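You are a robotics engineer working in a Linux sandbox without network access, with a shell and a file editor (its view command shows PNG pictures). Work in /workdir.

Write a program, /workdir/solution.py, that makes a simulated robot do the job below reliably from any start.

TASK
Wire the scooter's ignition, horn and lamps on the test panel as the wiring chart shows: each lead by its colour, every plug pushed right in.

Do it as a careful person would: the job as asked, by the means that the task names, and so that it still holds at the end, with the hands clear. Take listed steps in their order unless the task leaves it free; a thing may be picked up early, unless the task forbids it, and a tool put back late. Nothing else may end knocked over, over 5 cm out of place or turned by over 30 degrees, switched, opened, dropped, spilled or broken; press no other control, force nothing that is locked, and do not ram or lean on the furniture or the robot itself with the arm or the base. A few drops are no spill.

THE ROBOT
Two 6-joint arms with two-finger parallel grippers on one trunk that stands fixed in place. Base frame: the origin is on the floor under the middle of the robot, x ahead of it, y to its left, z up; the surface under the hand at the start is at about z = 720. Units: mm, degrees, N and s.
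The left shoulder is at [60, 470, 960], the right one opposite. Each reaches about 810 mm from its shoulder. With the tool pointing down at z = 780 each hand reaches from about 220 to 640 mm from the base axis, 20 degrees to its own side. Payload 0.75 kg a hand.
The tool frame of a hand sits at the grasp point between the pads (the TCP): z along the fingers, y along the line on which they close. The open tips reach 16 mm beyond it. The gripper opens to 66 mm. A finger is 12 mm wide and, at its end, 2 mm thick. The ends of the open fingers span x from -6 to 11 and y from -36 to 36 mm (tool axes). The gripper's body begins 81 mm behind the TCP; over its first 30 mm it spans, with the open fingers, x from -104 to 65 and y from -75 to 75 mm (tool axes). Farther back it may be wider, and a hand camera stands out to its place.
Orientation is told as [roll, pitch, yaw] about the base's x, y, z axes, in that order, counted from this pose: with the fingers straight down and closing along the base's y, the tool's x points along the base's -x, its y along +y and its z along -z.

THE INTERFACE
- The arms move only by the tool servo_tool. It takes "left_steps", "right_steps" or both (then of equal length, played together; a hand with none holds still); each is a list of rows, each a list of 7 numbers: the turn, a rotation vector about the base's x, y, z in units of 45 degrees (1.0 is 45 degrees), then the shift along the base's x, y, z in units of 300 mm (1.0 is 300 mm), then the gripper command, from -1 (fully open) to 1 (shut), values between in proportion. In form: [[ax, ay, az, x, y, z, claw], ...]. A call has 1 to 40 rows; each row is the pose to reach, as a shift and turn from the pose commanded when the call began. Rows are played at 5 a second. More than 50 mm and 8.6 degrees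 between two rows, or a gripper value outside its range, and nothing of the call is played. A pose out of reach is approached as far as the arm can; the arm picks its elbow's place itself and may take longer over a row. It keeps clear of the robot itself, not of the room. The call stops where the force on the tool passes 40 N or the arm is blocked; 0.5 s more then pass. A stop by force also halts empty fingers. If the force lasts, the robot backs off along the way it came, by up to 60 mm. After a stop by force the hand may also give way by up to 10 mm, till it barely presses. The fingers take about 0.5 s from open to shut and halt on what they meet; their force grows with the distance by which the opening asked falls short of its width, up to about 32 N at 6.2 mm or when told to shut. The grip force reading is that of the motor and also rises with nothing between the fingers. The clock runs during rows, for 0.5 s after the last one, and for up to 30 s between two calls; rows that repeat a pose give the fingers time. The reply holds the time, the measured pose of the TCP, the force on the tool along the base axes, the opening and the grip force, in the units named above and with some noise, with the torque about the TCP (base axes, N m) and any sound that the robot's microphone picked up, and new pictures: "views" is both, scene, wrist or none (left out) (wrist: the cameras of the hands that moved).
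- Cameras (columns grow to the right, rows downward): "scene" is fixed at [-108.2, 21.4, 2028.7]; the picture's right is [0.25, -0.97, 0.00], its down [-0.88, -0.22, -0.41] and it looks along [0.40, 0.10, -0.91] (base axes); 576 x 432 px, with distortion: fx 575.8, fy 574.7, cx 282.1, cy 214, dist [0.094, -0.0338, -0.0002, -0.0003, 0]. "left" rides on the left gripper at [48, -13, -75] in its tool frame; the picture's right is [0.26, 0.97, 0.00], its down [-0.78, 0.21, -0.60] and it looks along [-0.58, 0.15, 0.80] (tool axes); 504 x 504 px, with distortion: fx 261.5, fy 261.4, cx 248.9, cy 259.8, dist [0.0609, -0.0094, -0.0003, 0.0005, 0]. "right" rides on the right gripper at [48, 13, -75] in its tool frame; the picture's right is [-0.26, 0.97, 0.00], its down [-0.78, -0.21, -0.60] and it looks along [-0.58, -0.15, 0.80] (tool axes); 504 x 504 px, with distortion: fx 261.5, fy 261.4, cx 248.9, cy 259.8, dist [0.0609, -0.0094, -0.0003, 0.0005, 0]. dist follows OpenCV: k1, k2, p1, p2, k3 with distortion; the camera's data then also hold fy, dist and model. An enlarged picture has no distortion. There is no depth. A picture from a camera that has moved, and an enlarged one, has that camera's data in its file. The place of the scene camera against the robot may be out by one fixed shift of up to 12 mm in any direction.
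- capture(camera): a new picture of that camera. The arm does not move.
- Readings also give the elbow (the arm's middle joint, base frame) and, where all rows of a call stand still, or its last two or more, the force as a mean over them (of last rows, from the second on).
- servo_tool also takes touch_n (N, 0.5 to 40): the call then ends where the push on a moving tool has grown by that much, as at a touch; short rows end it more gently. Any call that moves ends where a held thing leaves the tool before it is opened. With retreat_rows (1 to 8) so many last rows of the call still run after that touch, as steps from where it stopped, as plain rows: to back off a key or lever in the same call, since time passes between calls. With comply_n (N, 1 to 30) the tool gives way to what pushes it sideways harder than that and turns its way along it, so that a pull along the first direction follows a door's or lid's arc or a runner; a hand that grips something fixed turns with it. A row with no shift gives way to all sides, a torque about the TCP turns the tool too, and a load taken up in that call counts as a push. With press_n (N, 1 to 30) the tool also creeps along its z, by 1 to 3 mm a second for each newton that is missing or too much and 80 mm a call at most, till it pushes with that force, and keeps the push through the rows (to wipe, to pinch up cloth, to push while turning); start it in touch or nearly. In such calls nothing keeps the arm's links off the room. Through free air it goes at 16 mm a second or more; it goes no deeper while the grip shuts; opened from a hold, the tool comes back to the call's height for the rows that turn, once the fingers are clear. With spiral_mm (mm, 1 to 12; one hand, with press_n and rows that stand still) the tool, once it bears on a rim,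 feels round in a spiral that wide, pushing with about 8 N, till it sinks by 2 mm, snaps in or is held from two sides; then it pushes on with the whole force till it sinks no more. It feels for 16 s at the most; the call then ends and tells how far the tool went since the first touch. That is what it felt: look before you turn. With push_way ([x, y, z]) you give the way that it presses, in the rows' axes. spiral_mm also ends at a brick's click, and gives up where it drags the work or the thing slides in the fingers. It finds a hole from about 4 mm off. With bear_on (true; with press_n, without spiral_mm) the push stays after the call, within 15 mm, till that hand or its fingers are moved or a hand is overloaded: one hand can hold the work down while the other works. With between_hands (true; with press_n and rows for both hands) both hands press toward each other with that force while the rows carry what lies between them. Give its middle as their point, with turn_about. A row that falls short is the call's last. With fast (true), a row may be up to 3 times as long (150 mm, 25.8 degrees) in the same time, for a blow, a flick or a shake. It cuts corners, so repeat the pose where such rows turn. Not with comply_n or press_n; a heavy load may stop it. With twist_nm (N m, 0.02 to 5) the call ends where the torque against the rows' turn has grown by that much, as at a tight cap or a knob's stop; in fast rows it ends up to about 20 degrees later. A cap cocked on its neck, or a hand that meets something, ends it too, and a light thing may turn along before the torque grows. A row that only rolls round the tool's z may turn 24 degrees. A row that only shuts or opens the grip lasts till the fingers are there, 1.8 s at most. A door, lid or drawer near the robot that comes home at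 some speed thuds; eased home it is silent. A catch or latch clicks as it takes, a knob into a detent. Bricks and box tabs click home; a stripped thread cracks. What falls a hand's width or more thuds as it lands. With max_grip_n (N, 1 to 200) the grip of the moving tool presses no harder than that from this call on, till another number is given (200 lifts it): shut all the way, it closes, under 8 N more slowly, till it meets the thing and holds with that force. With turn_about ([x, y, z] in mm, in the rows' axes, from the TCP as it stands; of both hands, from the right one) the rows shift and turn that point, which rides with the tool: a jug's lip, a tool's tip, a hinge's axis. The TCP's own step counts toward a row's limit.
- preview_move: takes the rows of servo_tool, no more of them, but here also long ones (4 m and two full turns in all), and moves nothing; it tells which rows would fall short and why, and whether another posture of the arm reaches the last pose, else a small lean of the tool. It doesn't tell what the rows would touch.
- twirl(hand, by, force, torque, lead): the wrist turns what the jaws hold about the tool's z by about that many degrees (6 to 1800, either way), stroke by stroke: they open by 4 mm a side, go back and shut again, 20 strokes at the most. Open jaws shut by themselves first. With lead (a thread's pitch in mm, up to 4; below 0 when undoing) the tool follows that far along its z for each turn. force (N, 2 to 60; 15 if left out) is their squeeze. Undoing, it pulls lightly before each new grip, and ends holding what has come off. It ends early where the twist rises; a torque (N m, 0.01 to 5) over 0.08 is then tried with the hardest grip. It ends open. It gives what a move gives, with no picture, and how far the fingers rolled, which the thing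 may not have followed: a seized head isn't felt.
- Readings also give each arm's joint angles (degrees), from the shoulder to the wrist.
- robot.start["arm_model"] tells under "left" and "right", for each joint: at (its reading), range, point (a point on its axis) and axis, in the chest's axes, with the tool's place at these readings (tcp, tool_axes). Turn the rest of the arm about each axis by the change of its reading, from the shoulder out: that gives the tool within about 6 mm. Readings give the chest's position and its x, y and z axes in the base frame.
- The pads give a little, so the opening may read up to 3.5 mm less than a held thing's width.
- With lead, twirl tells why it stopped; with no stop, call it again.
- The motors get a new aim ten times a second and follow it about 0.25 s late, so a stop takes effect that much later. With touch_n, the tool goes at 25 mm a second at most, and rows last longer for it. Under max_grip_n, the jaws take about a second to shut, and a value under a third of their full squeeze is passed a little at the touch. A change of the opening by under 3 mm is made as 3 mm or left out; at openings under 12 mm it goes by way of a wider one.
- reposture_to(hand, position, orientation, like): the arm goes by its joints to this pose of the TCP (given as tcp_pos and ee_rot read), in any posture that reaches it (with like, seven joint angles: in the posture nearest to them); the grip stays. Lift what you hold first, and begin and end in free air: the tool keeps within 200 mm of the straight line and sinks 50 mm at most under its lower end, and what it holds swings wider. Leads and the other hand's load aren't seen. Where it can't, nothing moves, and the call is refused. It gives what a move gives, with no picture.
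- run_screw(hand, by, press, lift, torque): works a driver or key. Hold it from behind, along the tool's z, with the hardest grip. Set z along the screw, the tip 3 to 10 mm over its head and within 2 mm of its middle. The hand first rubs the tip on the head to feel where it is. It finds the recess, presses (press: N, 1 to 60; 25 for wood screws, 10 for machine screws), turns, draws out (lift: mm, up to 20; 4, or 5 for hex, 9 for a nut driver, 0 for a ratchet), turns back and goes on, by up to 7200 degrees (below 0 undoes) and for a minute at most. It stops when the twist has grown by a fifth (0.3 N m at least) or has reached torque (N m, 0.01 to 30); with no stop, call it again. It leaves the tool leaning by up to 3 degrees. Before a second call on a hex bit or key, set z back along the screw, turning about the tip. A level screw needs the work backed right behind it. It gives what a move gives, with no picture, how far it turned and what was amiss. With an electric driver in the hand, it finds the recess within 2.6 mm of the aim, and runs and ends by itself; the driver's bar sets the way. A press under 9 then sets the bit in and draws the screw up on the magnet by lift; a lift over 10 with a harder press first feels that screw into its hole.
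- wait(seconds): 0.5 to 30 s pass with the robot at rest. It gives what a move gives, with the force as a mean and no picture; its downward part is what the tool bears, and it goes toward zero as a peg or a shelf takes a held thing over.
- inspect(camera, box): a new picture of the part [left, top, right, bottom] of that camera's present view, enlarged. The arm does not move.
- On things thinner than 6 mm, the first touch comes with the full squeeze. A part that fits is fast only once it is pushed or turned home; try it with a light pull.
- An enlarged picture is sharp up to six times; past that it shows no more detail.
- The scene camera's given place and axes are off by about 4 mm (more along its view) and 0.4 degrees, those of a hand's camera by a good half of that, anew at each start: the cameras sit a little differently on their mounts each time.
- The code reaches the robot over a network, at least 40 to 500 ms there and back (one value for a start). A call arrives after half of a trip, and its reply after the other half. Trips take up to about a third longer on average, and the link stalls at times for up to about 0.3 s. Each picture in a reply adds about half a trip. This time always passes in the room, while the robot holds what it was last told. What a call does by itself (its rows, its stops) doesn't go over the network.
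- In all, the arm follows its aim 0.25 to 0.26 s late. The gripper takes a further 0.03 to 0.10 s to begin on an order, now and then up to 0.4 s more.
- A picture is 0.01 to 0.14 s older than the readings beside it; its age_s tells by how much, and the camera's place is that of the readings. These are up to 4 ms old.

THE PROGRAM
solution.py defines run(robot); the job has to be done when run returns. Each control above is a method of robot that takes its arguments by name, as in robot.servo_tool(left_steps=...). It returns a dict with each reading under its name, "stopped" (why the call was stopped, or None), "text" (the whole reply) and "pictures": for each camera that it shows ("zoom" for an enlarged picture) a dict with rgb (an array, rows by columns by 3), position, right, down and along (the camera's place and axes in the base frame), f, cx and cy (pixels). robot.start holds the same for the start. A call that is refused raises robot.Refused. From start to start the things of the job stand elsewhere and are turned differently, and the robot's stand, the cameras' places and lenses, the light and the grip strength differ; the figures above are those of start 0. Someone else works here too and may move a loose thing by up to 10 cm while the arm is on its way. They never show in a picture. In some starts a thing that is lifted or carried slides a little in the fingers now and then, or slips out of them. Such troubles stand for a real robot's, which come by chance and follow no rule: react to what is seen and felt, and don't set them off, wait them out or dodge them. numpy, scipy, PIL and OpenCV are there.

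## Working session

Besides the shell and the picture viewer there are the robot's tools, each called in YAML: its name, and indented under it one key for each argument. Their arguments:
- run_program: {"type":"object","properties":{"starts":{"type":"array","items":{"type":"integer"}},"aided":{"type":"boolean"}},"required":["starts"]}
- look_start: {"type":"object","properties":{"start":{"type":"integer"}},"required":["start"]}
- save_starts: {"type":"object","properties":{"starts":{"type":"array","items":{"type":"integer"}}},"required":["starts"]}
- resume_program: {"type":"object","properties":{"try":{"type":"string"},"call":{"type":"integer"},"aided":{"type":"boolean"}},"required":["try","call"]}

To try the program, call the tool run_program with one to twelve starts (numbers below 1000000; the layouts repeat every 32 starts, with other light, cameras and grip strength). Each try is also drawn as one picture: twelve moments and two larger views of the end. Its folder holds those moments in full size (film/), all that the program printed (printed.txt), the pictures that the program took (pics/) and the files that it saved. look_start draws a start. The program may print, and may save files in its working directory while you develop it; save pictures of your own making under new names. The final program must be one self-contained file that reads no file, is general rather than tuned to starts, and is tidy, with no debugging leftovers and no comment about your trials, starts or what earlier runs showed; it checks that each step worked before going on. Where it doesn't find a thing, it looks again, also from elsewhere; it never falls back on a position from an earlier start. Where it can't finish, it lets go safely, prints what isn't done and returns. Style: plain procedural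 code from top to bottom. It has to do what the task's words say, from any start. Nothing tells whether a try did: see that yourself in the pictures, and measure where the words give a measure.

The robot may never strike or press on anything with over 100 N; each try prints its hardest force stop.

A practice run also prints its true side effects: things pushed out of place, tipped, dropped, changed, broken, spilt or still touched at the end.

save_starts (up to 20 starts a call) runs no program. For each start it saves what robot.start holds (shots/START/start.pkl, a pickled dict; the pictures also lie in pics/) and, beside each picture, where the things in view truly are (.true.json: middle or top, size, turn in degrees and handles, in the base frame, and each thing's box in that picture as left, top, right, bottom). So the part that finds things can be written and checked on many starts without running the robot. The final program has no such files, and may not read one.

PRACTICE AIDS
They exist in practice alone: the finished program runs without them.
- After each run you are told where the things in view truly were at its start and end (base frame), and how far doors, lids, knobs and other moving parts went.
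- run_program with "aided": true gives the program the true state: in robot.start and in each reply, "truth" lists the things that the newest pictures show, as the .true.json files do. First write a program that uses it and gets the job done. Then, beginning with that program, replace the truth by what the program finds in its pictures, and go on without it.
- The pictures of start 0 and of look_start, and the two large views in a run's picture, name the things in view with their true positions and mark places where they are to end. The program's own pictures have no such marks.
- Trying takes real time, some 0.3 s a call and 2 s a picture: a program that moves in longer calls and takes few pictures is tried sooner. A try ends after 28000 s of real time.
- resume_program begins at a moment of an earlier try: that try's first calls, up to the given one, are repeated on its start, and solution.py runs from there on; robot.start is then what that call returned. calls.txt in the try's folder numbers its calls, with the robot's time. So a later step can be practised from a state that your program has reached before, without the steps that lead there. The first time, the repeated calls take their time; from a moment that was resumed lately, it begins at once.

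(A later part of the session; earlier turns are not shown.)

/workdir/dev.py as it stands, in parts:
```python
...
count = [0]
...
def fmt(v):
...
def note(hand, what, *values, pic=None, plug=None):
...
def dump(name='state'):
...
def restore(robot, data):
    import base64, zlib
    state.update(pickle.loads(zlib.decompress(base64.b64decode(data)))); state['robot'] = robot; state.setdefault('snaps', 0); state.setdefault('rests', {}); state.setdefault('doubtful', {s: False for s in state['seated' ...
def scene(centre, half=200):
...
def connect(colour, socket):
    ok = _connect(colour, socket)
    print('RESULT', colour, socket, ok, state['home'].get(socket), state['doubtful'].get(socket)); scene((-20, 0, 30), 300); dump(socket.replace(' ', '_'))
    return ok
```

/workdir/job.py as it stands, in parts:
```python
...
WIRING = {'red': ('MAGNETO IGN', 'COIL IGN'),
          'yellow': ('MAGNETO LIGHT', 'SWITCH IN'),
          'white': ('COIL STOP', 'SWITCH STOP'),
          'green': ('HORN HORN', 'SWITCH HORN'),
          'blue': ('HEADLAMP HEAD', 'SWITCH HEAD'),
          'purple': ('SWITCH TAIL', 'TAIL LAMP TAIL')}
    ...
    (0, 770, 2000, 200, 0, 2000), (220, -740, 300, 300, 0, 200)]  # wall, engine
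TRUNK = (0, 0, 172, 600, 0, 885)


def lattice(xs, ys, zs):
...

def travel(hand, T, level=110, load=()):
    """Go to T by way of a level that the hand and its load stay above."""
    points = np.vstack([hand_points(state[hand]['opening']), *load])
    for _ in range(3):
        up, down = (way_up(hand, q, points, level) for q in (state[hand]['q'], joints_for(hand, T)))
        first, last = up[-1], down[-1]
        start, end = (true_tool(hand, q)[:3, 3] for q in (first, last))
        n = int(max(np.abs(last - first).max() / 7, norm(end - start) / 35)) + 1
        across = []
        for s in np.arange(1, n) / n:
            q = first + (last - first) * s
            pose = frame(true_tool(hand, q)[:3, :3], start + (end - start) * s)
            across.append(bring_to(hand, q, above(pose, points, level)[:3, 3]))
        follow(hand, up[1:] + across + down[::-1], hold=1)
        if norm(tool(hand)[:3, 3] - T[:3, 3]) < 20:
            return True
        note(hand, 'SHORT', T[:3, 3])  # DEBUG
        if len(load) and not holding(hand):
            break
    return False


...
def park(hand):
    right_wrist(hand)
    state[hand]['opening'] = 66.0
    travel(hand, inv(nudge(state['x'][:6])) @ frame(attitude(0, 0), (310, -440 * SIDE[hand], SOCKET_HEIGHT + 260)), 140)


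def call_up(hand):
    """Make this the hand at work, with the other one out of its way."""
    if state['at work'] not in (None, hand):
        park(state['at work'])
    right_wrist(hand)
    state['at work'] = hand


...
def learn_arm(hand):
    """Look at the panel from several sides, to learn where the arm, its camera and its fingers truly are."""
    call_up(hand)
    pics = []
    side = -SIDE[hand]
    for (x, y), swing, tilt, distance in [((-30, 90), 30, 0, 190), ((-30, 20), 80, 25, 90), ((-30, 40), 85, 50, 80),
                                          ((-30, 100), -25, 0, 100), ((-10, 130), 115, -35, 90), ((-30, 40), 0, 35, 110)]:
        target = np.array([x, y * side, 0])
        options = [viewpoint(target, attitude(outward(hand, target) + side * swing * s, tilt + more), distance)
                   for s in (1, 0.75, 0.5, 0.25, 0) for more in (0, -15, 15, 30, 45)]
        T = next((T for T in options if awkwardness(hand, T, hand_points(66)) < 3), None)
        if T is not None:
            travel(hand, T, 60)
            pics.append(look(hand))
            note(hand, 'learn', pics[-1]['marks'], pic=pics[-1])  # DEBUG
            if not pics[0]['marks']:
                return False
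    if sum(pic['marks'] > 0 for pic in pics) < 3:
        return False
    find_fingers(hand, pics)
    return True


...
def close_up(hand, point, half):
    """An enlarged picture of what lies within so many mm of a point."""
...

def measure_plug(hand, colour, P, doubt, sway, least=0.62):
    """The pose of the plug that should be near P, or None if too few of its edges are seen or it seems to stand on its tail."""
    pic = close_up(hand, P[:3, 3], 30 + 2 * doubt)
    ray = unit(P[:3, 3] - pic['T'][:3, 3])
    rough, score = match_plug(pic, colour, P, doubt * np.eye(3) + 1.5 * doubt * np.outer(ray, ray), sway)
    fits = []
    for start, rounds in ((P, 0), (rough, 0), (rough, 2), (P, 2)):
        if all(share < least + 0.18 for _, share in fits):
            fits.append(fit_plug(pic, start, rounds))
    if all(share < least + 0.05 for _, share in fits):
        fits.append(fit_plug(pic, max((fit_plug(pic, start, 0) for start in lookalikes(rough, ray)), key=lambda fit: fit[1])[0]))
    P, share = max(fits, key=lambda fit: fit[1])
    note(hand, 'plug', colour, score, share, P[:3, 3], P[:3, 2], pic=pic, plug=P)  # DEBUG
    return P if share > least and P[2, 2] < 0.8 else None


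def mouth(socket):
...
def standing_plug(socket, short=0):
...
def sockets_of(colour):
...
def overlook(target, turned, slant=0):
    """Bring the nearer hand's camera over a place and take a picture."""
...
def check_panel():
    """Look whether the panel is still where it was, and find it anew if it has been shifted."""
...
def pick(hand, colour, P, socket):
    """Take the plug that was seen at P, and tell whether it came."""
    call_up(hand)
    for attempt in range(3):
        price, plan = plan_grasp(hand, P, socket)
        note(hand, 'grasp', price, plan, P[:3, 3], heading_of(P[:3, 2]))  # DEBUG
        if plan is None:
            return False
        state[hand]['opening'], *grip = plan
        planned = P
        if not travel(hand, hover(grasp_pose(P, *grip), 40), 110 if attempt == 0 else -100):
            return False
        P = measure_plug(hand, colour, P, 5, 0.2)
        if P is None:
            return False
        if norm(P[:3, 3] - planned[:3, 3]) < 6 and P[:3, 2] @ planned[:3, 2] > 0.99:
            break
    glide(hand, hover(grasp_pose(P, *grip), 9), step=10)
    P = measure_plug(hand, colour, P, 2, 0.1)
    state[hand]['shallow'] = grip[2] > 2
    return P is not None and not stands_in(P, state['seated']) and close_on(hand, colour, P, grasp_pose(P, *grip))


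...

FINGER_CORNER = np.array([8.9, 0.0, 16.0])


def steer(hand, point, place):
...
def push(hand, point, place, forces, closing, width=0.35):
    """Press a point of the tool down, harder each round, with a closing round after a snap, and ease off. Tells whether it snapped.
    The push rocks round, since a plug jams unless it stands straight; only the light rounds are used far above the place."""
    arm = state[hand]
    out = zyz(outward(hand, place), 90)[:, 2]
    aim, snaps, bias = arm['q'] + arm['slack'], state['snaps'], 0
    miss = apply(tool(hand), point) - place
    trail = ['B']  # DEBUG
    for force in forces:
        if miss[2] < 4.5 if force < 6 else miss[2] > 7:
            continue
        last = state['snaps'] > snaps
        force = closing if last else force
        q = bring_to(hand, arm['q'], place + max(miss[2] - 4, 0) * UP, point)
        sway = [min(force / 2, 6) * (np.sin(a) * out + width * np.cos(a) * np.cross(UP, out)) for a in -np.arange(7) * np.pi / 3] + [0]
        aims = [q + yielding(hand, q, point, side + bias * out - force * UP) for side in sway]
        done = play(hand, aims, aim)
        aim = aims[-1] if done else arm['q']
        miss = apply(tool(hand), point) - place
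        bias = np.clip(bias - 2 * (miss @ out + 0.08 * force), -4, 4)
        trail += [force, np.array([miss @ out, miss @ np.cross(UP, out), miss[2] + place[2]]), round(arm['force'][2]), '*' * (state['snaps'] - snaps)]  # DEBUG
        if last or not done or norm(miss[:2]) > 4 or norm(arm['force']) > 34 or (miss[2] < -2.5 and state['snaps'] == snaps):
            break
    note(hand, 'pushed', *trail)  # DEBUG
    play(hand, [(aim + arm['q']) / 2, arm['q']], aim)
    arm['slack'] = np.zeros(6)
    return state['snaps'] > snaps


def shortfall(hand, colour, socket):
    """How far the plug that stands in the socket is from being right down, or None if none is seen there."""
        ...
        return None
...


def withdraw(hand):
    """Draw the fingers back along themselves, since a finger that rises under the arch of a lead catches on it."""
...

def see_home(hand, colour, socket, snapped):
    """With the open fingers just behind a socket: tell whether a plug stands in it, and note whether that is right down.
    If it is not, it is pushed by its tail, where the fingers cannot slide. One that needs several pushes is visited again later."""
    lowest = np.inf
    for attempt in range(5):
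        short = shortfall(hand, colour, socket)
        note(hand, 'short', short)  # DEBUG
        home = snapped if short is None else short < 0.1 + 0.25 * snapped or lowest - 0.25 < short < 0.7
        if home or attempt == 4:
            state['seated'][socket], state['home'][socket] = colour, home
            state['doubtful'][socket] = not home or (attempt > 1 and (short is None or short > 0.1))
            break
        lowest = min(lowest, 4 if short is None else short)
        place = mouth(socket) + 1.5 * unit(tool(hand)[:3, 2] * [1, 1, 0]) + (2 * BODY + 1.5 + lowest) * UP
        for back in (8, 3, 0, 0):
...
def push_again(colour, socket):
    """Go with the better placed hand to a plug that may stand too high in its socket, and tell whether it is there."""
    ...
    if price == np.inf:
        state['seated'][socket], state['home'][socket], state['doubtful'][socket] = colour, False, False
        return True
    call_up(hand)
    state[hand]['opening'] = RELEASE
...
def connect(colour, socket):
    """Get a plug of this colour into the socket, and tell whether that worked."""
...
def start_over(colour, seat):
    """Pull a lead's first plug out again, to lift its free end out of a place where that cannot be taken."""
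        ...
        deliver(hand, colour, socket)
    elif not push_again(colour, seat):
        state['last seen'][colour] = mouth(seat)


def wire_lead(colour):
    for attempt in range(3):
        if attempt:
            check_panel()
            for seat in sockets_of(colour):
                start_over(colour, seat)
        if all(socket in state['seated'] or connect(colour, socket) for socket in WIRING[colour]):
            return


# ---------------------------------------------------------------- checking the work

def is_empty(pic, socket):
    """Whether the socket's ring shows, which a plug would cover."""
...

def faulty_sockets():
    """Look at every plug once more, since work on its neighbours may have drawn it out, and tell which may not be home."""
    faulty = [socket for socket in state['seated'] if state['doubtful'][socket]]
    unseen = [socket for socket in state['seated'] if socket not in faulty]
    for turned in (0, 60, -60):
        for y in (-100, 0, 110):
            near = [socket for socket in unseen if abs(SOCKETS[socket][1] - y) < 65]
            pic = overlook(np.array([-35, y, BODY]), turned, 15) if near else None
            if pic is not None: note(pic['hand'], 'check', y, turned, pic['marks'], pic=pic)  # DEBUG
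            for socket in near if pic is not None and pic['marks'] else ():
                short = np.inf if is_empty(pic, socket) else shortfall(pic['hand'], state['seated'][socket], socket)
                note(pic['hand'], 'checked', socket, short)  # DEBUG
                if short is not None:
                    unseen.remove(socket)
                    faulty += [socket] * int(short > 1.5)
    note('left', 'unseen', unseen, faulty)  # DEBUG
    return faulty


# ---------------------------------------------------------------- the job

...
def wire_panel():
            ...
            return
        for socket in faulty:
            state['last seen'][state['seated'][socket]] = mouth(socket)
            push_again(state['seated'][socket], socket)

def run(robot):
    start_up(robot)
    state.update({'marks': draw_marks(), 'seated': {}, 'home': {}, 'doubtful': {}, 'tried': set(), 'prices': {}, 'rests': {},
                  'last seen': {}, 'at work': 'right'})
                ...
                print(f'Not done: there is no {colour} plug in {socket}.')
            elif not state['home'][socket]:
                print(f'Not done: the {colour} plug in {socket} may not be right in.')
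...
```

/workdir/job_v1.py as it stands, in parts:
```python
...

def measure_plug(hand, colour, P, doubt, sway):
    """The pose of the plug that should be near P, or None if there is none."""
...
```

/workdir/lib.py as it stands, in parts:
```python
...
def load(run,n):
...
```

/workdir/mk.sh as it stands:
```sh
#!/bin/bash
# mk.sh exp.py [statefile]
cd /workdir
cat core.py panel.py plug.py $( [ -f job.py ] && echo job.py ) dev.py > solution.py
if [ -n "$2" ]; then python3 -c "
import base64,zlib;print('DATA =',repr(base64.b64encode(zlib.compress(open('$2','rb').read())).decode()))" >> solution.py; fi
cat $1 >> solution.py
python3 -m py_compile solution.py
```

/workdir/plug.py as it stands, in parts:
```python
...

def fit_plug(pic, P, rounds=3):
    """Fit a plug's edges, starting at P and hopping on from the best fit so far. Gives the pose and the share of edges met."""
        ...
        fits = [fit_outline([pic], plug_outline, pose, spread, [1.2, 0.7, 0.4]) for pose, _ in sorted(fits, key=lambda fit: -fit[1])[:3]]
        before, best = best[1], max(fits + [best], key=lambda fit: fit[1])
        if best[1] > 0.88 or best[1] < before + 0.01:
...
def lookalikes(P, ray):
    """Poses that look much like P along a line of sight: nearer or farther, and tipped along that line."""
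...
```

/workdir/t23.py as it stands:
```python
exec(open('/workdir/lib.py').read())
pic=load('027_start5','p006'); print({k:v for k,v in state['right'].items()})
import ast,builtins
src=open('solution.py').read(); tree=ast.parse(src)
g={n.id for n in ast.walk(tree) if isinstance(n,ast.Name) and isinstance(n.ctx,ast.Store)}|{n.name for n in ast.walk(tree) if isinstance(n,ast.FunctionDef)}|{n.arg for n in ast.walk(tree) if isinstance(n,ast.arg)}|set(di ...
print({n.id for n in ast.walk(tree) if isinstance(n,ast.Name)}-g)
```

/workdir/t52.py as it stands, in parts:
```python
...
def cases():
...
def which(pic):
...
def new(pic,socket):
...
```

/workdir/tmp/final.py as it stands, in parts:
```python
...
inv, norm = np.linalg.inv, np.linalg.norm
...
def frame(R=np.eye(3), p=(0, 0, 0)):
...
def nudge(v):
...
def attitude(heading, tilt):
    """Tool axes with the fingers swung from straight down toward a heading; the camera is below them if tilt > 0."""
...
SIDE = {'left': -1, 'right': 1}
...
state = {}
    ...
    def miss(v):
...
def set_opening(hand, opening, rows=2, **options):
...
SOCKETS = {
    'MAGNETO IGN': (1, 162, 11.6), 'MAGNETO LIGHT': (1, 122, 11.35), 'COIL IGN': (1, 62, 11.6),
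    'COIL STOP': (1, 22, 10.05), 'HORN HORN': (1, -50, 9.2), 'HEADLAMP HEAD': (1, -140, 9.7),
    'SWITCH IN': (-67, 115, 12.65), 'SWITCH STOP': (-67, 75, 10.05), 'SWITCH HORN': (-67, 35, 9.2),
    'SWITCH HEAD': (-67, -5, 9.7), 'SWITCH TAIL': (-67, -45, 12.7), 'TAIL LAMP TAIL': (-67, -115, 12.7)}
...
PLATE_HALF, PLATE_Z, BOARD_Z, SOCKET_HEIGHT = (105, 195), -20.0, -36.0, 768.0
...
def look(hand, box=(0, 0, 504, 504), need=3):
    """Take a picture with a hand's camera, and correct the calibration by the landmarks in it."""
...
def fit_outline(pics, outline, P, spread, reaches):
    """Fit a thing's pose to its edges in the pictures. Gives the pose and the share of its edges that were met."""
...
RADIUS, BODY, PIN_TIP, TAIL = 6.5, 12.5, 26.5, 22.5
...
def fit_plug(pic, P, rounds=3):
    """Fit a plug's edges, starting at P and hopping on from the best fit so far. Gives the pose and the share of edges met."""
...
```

```bash
cd /workdir && cat > t57.py <<'E'
exec(open('/workdir/t52.py').read().split("def new(")[0])
import time
def height(pic,socket,P):
    eye = pic['T'][:3, 3] - mouth(socket)
    ray = P[:3, 3] - mouth(socket) - eye
    centre = eye - ray * (eye[:2] @ ray[:2]) / (ray[:2] @ ray[:2])
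    return centre[2]-BODY if P[2,2]<-0.95 and norm(centre[:2]) < 3 and norm(centre - eye - ray) < 0.06 * norm(ray) else np.nan
def both(pic,socket):
    fits=[fit_outline([pic], plug_outline, standing_plug(socket, h) @ nudge([0,0,roll,0,0,0]), (2,2,15,2,2,3), [2.2,1.4,0.8,0.5]) for h in (0,3,6,10) for roll in (-15,0,15)]
    P,share=max(fits,key=lambda f:f[1])
    a=fit_plug(pic,standing_plug(socket,1),2); b=fit_plug(pic,P,2)
    return [(height(pic,socket,p),s) for p,s in ((P,share),a,b)]
def trial(c):
    pic=load(c[0],c[1]); s=which(pic); t=time.process_time()
    r=both(pic,s); t=time.process_time()-t
    e=None
    if int(c[1][1:])%4==0:
        pic['T']=frame(p=(0,17*(1 if int(c[1][1:])%8 else -1),0))@pic['T']; e=both(pic,s)
    return c,s,r,e,t
if __name__=='__main__':
    cv2.setNumThreads(1)
    R=Pool(2).map(trial,[c for c in cases() if c[2]=='short']); pickle.dump(R,open('tmp/t57.pkl','wb'))
    print('time',np.mean([r[4] for r in R]))
    for c,s,r,e,t in R:
        v,sh=max(r,key=lambda a:a[1])
        if c[3] is None or not abs(v-c[3])<0.25 or sh<0.6: print(c,s,np.array(r).ravel())
    E=np.array([max(e,key=lambda a:a[1]) for c,s,r,e,t in R if e]); print('empty',len(E),np.percentile(E[:,1],[50,90,99,100]),E[(E[:,1]>0.45)&~np.isnan(E[:,0])])
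E
time OMP_NUM_THREADS=1 python3 t57.py
```

```text
time 0.9926861888098958
('040_start120', 'p065', 'short', 1.06, 0.62) COIL STOP [-0.4   0.9   1.06  0.62 -0.39  0.91]
('040_start98', 'p071', 'short', 0.42, 0.58) COIL STOP [-0.48  0.76  0.42  0.58 -0.45  0.76]
('040_start98', 'p072', 'short', 0.45, 0.57) COIL STOP [-0.04  0.62  0.45  0.57  0.01  0.63]
('044_start128', 'p186', 'short', 0.21, 0.71) MAGNETO IGN [-0.11  0.84 -0.1   0.85 -0.1   0.83]
('044_start165', 'p064', 'short', 0.19, 0.64) MAGNETO LIGHT [-0.39  0.79  0.19  0.64 -0.39  0.79]
('044_start169', 'p063', 'short', -0.13, 0.72) MAGNETO LIGHT [-0.39  0.92 -0.13  0.72 -0.39  0.92]
('044_start169', 'p193', 'short', None, 0.44) HORN HORN [2.14 0.37 1.72 0.38 1.71 0.39]
('044_start169', 'p194', 'short', 0.31, 0.52) HORN HORN [-0.23  0.56  0.31  0.52 -0.23  0.56]
('044_start169', 'p195', 'short', None, 0.46) HORN HORN [-0.49  0.47 -0.26  0.46 -0.49  0.47]
('044_start169', 'p196', 'short', None, 0.36) HORN HORN [10.02  0.27   nan  0.34   nan  0.3 ]
('044_start169', 'p197', 'short', None, 0.4) HORN HORN [ 0.88  0.27   nan  0.38 -0.36  0.51]
('044_start172', 'p064', 'short', 0.11, 0.64) MAGNETO LIGHT [-0.44  0.8  -1.81  0.57 -0.44  0.8 ]
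('044_start172', 'p161', 'short', 0.06, 0.69) TAIL LAMP TAIL [-0.24  0.84  0.06  0.69 -0.23  0.84]
('044_start172', 'p192', 'short', None, 0.52) HORN HORN [-0.19  0.54  0.92  0.52 -0.19  0.55]
('044_start172', 'p193', 'short', 0.49, 0.53) HORN HORN [-0.07  0.59  0.49  0.53 -0.07  0.61]
('044_start172', 'p220', 'short', 0.06, 0.59) HORN HORN [0.07 0.58 0.06 0.59 0.06 0.59]
('044_start173', 'p060', 'short', 0.33, 0.71) MAGNETO LIGHT [-0.46  0.87  0.33  0.71 -0.46  0.88]
empty 91 [0.33 0.42 0.83 0.84] [[6.97 0.49]]
real	4m25.496s
user	6m24.721s
sys	2m17.421s
```

```bash
cd /workdir && cp job.py job_v12.py && cp plug.py plug_v3.py && python3 - <<'E'
s=open('job.py').read()
def rep(a,b,n=1):
    global s
    assert s.count(a)==n,(a,s.count(a))
    s=s.replace(a,b)
rep("TRUNK = (0, 0, 172, 600, 0, 885)\n","TRUNK = (0, 0, 172, 600, 0, 885)\nOVER_LOOPS = 150  # the level that the leads' loops stay under\n")
rep("def travel(hand, T, level=110, load=()):","def travel(hand, T, level=OVER_LOOPS, load=()):")
rep("""    state[hand]['opening'] = 66.0
    travel(hand, inv(nudge(state['x'][:6])) @ frame(attitude(0, 0), (310, -440 * SIDE[hand], SOCKET_HEIGHT + 260)), 140)
""","""    travel(hand, inv(nudge(state['x'][:6])) @ frame(attitude(0, 0), (310, -440 * SIDE[hand], SOCKET_HEIGHT + 260)))
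""")
rep("""    call_up(hand)
    state[hand]['opening'] = 66.0
    travel(hand, T)
    return look(hand)
""","""    call_up(hand)
    travel(hand, T)
    if state[hand]['opening'] < 66:
        set_opening(hand, 66, rows=3)
    return look(hand)
""")
rep("40), 110 if attempt == 0 else -100)","40), OVER_LOOPS if attempt == 0 else -100)")
rep("""    for force in forces:
        if miss[2] < 4.5 if force < 6 else miss[2] > 7:
            continue
        last = state['snaps'] > snaps
        force = closing if last else force
""","""    for force in (*forces, None):
        last = state['snaps'] > snaps
        if last:
            force = closing
        elif force is None or (miss[2] < 4.5 if force < 6 else miss[2] > 7):
            continue
""")
a=s.index("def shortfall("); b=s.index("def withdraw(")
s=s[:a]+'''def shortfall(hand, socket, near=True):
    """How far the plug that stands in the socket is from being right down, or None if none is seen there.
    A lean can only be told from near by; from afar the plug is taken to stand straight."""
    expected = standing_plug(socket, 1)
    pic = close_up(hand, expected[:3, 3], 34)
    starts = [standing_plug(socket, short) @ nudge([0, 0, roll, 0, 0, 0]) for short in (0, 3, 6, 10) for roll in (-15, 0, 15)]
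    P, share = best_fit(fit_outline([pic], plug_outline, start, (2, 2, 15, 2, 2, 3), [2.2, 1.4, 0.8, 0.5]) for start in starts)
    if near:
        P, share = best_fit([(P, share), fit_plug(pic, P, 2), fit_plug(pic, expected, 2)])
    note(hand, 'plug', 'standing', 0.0, share, P[:3, 3], P[:3, 2], pic=pic, plug=P)  # DEBUG
    eye = pic['T'][:3, 3] - mouth(socket)
    ray = P[:3, 3] - mouth(socket) - eye
    centre = eye - ray * (eye[:2] @ ray[:2]) / (ray[:2] @ ray[:2])
    fitting = share > 0.52 and P[2, 2] < -0.95 and norm(centre[:2]) < 3 and norm(centre - eye - ray) < 0.06 * norm(ray)
    return centre[2] - BODY if fitting else None


'''+s[b:]
a=s.index("def see_home("); b=s.index("        place = mouth(socket) + 1.5 * unit")
s=s[:a]+'''def see_home(hand, colour, socket, snapped):
    """With the open fingers just behind a socket: tell whether a plug stands in it, and note how far that is from right down.
    It is pushed by its tail, where the fingers cannot slide, till it is down or has snapped in and goes no farther."""
    lowest = np.inf
    for attempt in range(5):
        short = shortfall(hand, socket)
        note(hand, 'short', short)  # DEBUG
        if short is None:
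            short = 0.3 if snapped else 4
        if short < 0.1 or attempt == 4 or (short > lowest - 0.25 and (snapped or short < HOME)):
            state['seated'][socket], state['short'][socket] = colour, short
            break
        lowest = min(lowest, short)
'''+s[b:]
rep("FINGER_CORNER = np.array([8.9, 0.0, 16.0])\n","FINGER_CORNER = np.array([8.9, 0.0, 16.0])\nHOME = 0.7  # a plug that seems to stand higher than this is not right in\n")
rep("""        state['seated'][socket], state['home'][socket], state['doubtful'][socket] = colour, False, False
        return True
""","""        state['seated'][socket], state['short'][socket] = colour, state['short'].get(socket, np.inf)
        return True
""")
rep("""    look(hand)
    return see_home(hand, colour, socket, False)
""","""    look(hand)
    if see_home(hand, colour, socket, False):
        return True
    state['last seen'][colour] = mouth(socket)
    return False
""")
rep("""    elif not push_again(colour, seat):
        state['last seen'][colour] = mouth(seat)
""","""    else:
        push_again(colour, seat)
""")
a=s.index("def wire_lead("); b=s.index("# ---------------------------------------------------------------- checking the work")
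s=s[:a]+'''def wire_lead(colour):
    """Put both plugs of a lead in. One that stands a little high may have been caught on its own cord, so it is pushed again after both."""
    for attempt in range(3):
        if all(socket in state['seated'] or connect(colour, socket) for socket in WIRING[colour]):
            if all(state['short'][socket] < HOME / 2 or push_again(colour, socket) for socket in WIRING[colour]):
                return
        elif attempt < 2:
            check_panel()
            for seat in sockets_of(colour):
                start_over(colour, seat)


'''+s[b:]
a=s.index("def faulty_sockets("); b=s.index("# ---------------------------------------------------------------- the job")
s=s[:a]+'''def faulty_sockets():
    """Look at every plug once more, since work on its neighbours may have drawn it out, and tell which are out or high in all views."""
    shorts = {socket: [] for socket in state['seated']}
    for turned in (0, 60, -60):
        for y in (-100, 0, 110):
            near = [socket for socket in shorts if abs(SOCKETS[socket][1] - y) < 65 and min(shorts[socket], default=np.inf) > 2]
            pic = overlook(np.array([-35, y, BODY]), turned, 15) if near else None
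            if pic is not None: note(pic['hand'], 'check', y, turned, pic['marks'], pic=pic)  # DEBUG
            for socket in near if pic is not None and pic['marks'] else ():
                short = np.inf if is_empty(pic, socket) else shortfall(pic['hand'], socket, near=False)
                note(pic['hand'], 'checked', socket, short)  # DEBUG
                shorts[socket] += [] if short is None else [short]
    note('left', 'unseen', [socket for socket in shorts if not shorts[socket]])  # DEBUG
    return {socket: min(seen) for socket, seen in shorts.items() if min(seen, default=0) > 2}


'''+s[b:]
rep("""        for socket in faulty:
            state['last seen'][state['seated'][socket]] = mouth(socket)
            push_again""","""        state['short'].update(faulty)
        for socket in faulty:
            push_again""")
rep("'home': {}, 'doubtful': {}, ","'short': {}, ")
rep("elif not state['home'][socket]:","elif state['short'][socket] > HOME:")
rep("max((fit_plug(pic, start, 0) for start in lookalikes(rough, ray)), key=lambda fit: fit[1])[0]","best_fit(fit_plug(pic, start, 0) for start in lookalikes(rough, ray))[0]")
rep("max(fits, key=lambda fit: fit[1])","best_fit(fits)",2)
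rep("def measure_plug(hand, colour, P, doubt, sway, least=0.62):","def measure_plug(hand, colour, P, doubt, sway):")
rep("share < least + 0.18 for","share < 0.8 for"); rep("share < least + 0.05 for","share < 0.67 for"); rep("share > least and","share > 0.62 and")
open('job.py','w').write(s)
s=open('plug.py').read()
rep("def fit_plug(pic, P, rounds=3):","def best_fit(fits):\n    return max(fits, key=lambda fit: fit[1])\n\n\ndef fit_plug(pic, P, rounds=3):")
rep("max(fits + [best], key=lambda fit: fit[1])","best_fit(fits + [best])")
open('plug.py','w').write(s)
s=open('dev.py').read()
rep("state['home'].get(socket), state['doubtful'].get(socket))","fmt(state['short'].get(socket)))")
rep("state.setdefault('doubtful', {s: False for s in state['seated']}); state.setdefault('drawn', dict.fromkeys(SOCKETS, 0)); state.setdefault('home', {s: True for s in state['seated']}); ","state.setdefault('short', {s: 0 for s in state['seated']}); ")
open('dev.py','w').write(s)
E
grep -n "least\|'home'\|doubtful" job.py; ./mk.sh empty.py; python3 t23.py; diff job_v12.py job.py | head -220
```

```text
{'shoulder': array([  60., -470.,  960.]), 'opening': 66.0, 'plug': None, 'slack': array([ 0.1 , -0.79,  0.22, -0.1 , -0.1 , -0.05]), 'seen_at': array([59.46, 32.47, 86.91,  8.14, 28.69, -4.8 ]), 'mount': array([[ -0.26,  -0.78,  -0.58,  47.7 ],
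       [  0.97,  -0.21,  -0.15,  12.65],
       [  0.  ,  -0.6 ,   0.8 , -75.25],
       [  0.  ,   0.  ,   0.  ,   1.  ]]), 'q': array([59.46, 32.47, 86.91,  8.14, 28.69, -4.8 ]), 'gap': 66.1, 'force': array([ 3.2,  6.9, -1.3])}
{'gaussian_filter1d', 'Rotation', 'np', 'pickle', 'reason', 'base64', 'cv2', 'zlib'}
32a33
> OVER_LOOPS = 150  # the level that the leads' loops stay under
103c104
< def travel(hand, T, level=110, load=()):
---
> def travel(hand, T, level=OVER_LOOPS, load=()):
140,141c141
<     state[hand]['opening'] = 66.0
<     travel(hand, inv(nudge(state['x'][:6])) @ frame(attitude(0, 0), (310, -440 * SIDE[hand], SOCKET_HEIGHT + 260)), 140)
---
>     travel(hand, inv(nudge(state['x'][:6])) @ frame(attitude(0, 0), (310, -440 * SIDE[hand], SOCKET_HEIGHT + 260)))
202c202
< def measure_plug(hand, colour, P, doubt, sway, least=0.62):
---
> def measure_plug(hand, colour, P, doubt, sway):
209c209
<         if all(share < least + 0.18 for _, share in fits):
---
>         if all(share < 0.8 for _, share in fits):
211,213c211,213
<     if all(share < least + 0.05 for _, share in fits):
<         fits.append(fit_plug(pic, max((fit_plug(pic, start, 0) for start in lookalikes(rough, ray)), key=lambda fit: fit[1])[0]))
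<     P, share = max(fits, key=lambda fit: fit[1])
---
>     if all(share < 0.67 for _, share in fits):
>         fits.append(fit_plug(pic, best_fit(fit_plug(pic, start, 0) for start in lookalikes(rough, ray))[0]))
>     P, share = best_fit(fits)
215c215
<     return P if share > least and P[2, 2] < 0.8 else None
---
>     return P if share > 0.62 and P[2, 2] < 0.8 else None
250d249
<     state[hand]['opening'] = 66.0
251a251,252
>     if state[hand]['opening'] < 66:
>         set_opening(hand, 66, rows=3)
388c389
<     H, share = max(fits, key=lambda fit: fit[1])
---
>     H, share = best_fit(fits)
429c430
<         if not travel(hand, hover(grasp_pose(P, *grip), 40), 110 if attempt == 0 else -100):
---
>         if not travel(hand, hover(grasp_pose(P, *grip), 40), OVER_LOOPS if attempt == 0 else -100):
558a560
> HOME = 0.7  # a plug that seems to stand higher than this is not right in
588,590c590
<     for force in forces:
<         if miss[2] < 4.5 if force < 6 else miss[2] > 7:
<             continue
---
>     for force in (*forces, None):
592c592,595
<         force = closing if last else force
---
>         if last:
>             force = closing
>         elif force is None or (miss[2] < 4.5 if force < 6 else miss[2] > 7):
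>             continue
609,614c612,622
< def shortfall(hand, colour, socket):
<     """How far the plug that stands in the socket is from being right down, or None if none is seen there."""
<     P = measure_plug(hand, colour, standing_plug(socket, 1), 2, 0.1, least=0.52)
<     if P is None or P[2, 2] > -0.95:
<         return None
<     eye = (tool(hand) @ tool_camera(hand))[:3, 3] - mouth(socket)
---
> def shortfall(hand, socket, near=True):
>     """How far the plug that stands in the socket is from being right down, or None if none is seen there.
>     A lean can only be told from near by; from afar the plug is taken to stand straight."""
>     expected = standing_plug(socket, 1)
>     pic = close_up(hand, expected[:3, 3], 34)
>     starts = [standing_plug(socket, short) @ nudge([0, 0, roll, 0, 0, 0]) for short in (0, 3, 6, 10) for roll in (-15, 0, 15)]
>     P, share = best_fit(fit_outline([pic], plug_outline, start, (2, 2, 15, 2, 2, 3), [2.2, 1.4, 0.8, 0.5]) for start in starts)
>     if near:
>         P, share = best_fit([(P, share), fit_plug(pic, P, 2), fit_plug(pic, expected, 2)])
>     note(hand, 'plug', 'standing', 0.0, share, P[:3, 3], P[:3, 2], pic=pic, plug=P)  # DEBUG
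>     eye = pic['T'][:3, 3] - mouth(socket)
617c625,626
<     return centre[2] - BODY if norm(centre[:2]) < 3 and norm(centre - eye - ray) < 0.06 * norm(ray) else None
---
>     fitting = share > 0.52 and P[2, 2] < -0.95 and norm(centre[:2]) < 3 and norm(centre - eye - ray) < 0.06 * norm(ray)
>     return centre[2] - BODY if fitting else None
629,630c638,639
<     """With the open fingers just behind a socket: tell whether a plug stands in it, and note whether that is right down.
<     If it is not, it is pushed by its tail, where the fingers cannot slide. One that needs several pushes is visited again later."""
---
>     """With the open fingers just behind a socket: tell whether a plug stands in it, and note how far that is from right down.
>     It is pushed by its tail, where the fingers cannot slide, till it is down or has snapped in and goes no farther."""
633c642
<         short = shortfall(hand, colour, socket)
---
>         short = shortfall(hand, socket)
635,638c644,647
<         home = snapped if short is None else short < 0.1 + 0.25 * snapped or lowest - 0.25 < short < 0.7
<         if home or attempt == 4:
<             state['seated'][socket], state['home'][socket] = colour, home
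<             state['doubtful'][socket] = not home or (attempt > 1 and (short is None or short > 0.1))
---
>         if short is None:
>             short = 0.3 if snapped else 4
>         if short < 0.1 or attempt == 4 or (short > lowest - 0.25 and (snapped or short < HOME)):
>             state['seated'][socket], state['short'][socket] = colour, short
640c649
<         lowest = min(lowest, 4 if short is None else short)
---
>         lowest = min(lowest, short)
666c675
<         state['seated'][socket], state['home'][socket], state['doubtful'][socket] = colour, False, False
---
>         state['seated'][socket], state['short'][socket] = colour, state['short'].get(socket, np.inf)
675c684,687
<     return see_home(hand, colour, socket, False)
---
>     if see_home(hand, colour, socket, False):
>         return True
>     state['last seen'][colour] = mouth(socket)
>     return False
761,762c773,774
<     elif not push_again(colour, seat):
<         state['last seen'][colour] = mouth(seat)
---
>     else:
>         push_again(colour, seat)
765a778
>     """Put both plugs of a lead in. One that stands a little high may have been caught on its own cord, so it is pushed again after both."""
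767c780,783
<         if attempt:
---
>         if all(socket in state['seated'] or connect(colour, socket) for socket in WIRING[colour]):
>             if all(state['short'][socket] < HOME / 2 or push_again(colour, socket) for socket in WIRING[colour]):
>                 return
>         elif attempt < 2:
771,772d786
<         if all(socket in state['seated'] or connect(colour, socket) for socket in WIRING[colour]):
<             return
784,786c798,799
<     """Look at every plug once more, since work on its neighbours may have drawn it out, and tell which may not be home."""
<     faulty = [socket for socket in state['seated'] if state['doubtful'][socket]]
<     unseen = [socket for socket in state['seated'] if socket not in faulty]
---
>     """Look at every plug once more, since work on its neighbours may have drawn it out, and tell which are out or high in all views."""
>     shorts = {socket: [] for socket in state['seated']}
789c802
<             near = [socket for socket in unseen if abs(SOCKETS[socket][1] - y) < 65]
---
>             near = [socket for socket in shorts if abs(SOCKETS[socket][1] - y) < 65 and min(shorts[socket], default=np.inf) > 2]
793c806
<                 short = np.inf if is_empty(pic, socket) else shortfall(pic['hand'], state['seated'][socket], socket)
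---
>                 short = np.inf if is_empty(pic, socket) else shortfall(pic['hand'], socket, near=False)
795,799c808,810
<                 if short is not None:
<                     unseen.remove(socket)
<                     faulty += [socket] * int(short > 1.5)
<     note('left', 'unseen', unseen, faulty)  # DEBUG
<     return faulty
---
>                 shorts[socket] += [] if short is None else [short]
>     note('left', 'unseen', [socket for socket in shorts if not shorts[socket]])  # DEBUG
>     return {socket: min(seen) for socket, seen in shorts.items() if min(seen, default=0) > 2}
822a834
>         state['short'].update(faulty)
824d835
<             state['last seen'][state['seated'][socket]] = mouth(socket)
830c841
<     state.update({'marks': draw_marks(), 'seated': {}, 'home': {}, 'doubtful': {}, 'tried': set(), 'prices': {}, 'rests': {},
---
>     state.update({'marks': draw_marks(), 'seated': {}, 'short': {}, 'tried': set(), 'prices': {}, 'rests': {},
848c859
<             elif not state['home'][socket]:
---
>             elif state['short'][socket] > HOME:
```

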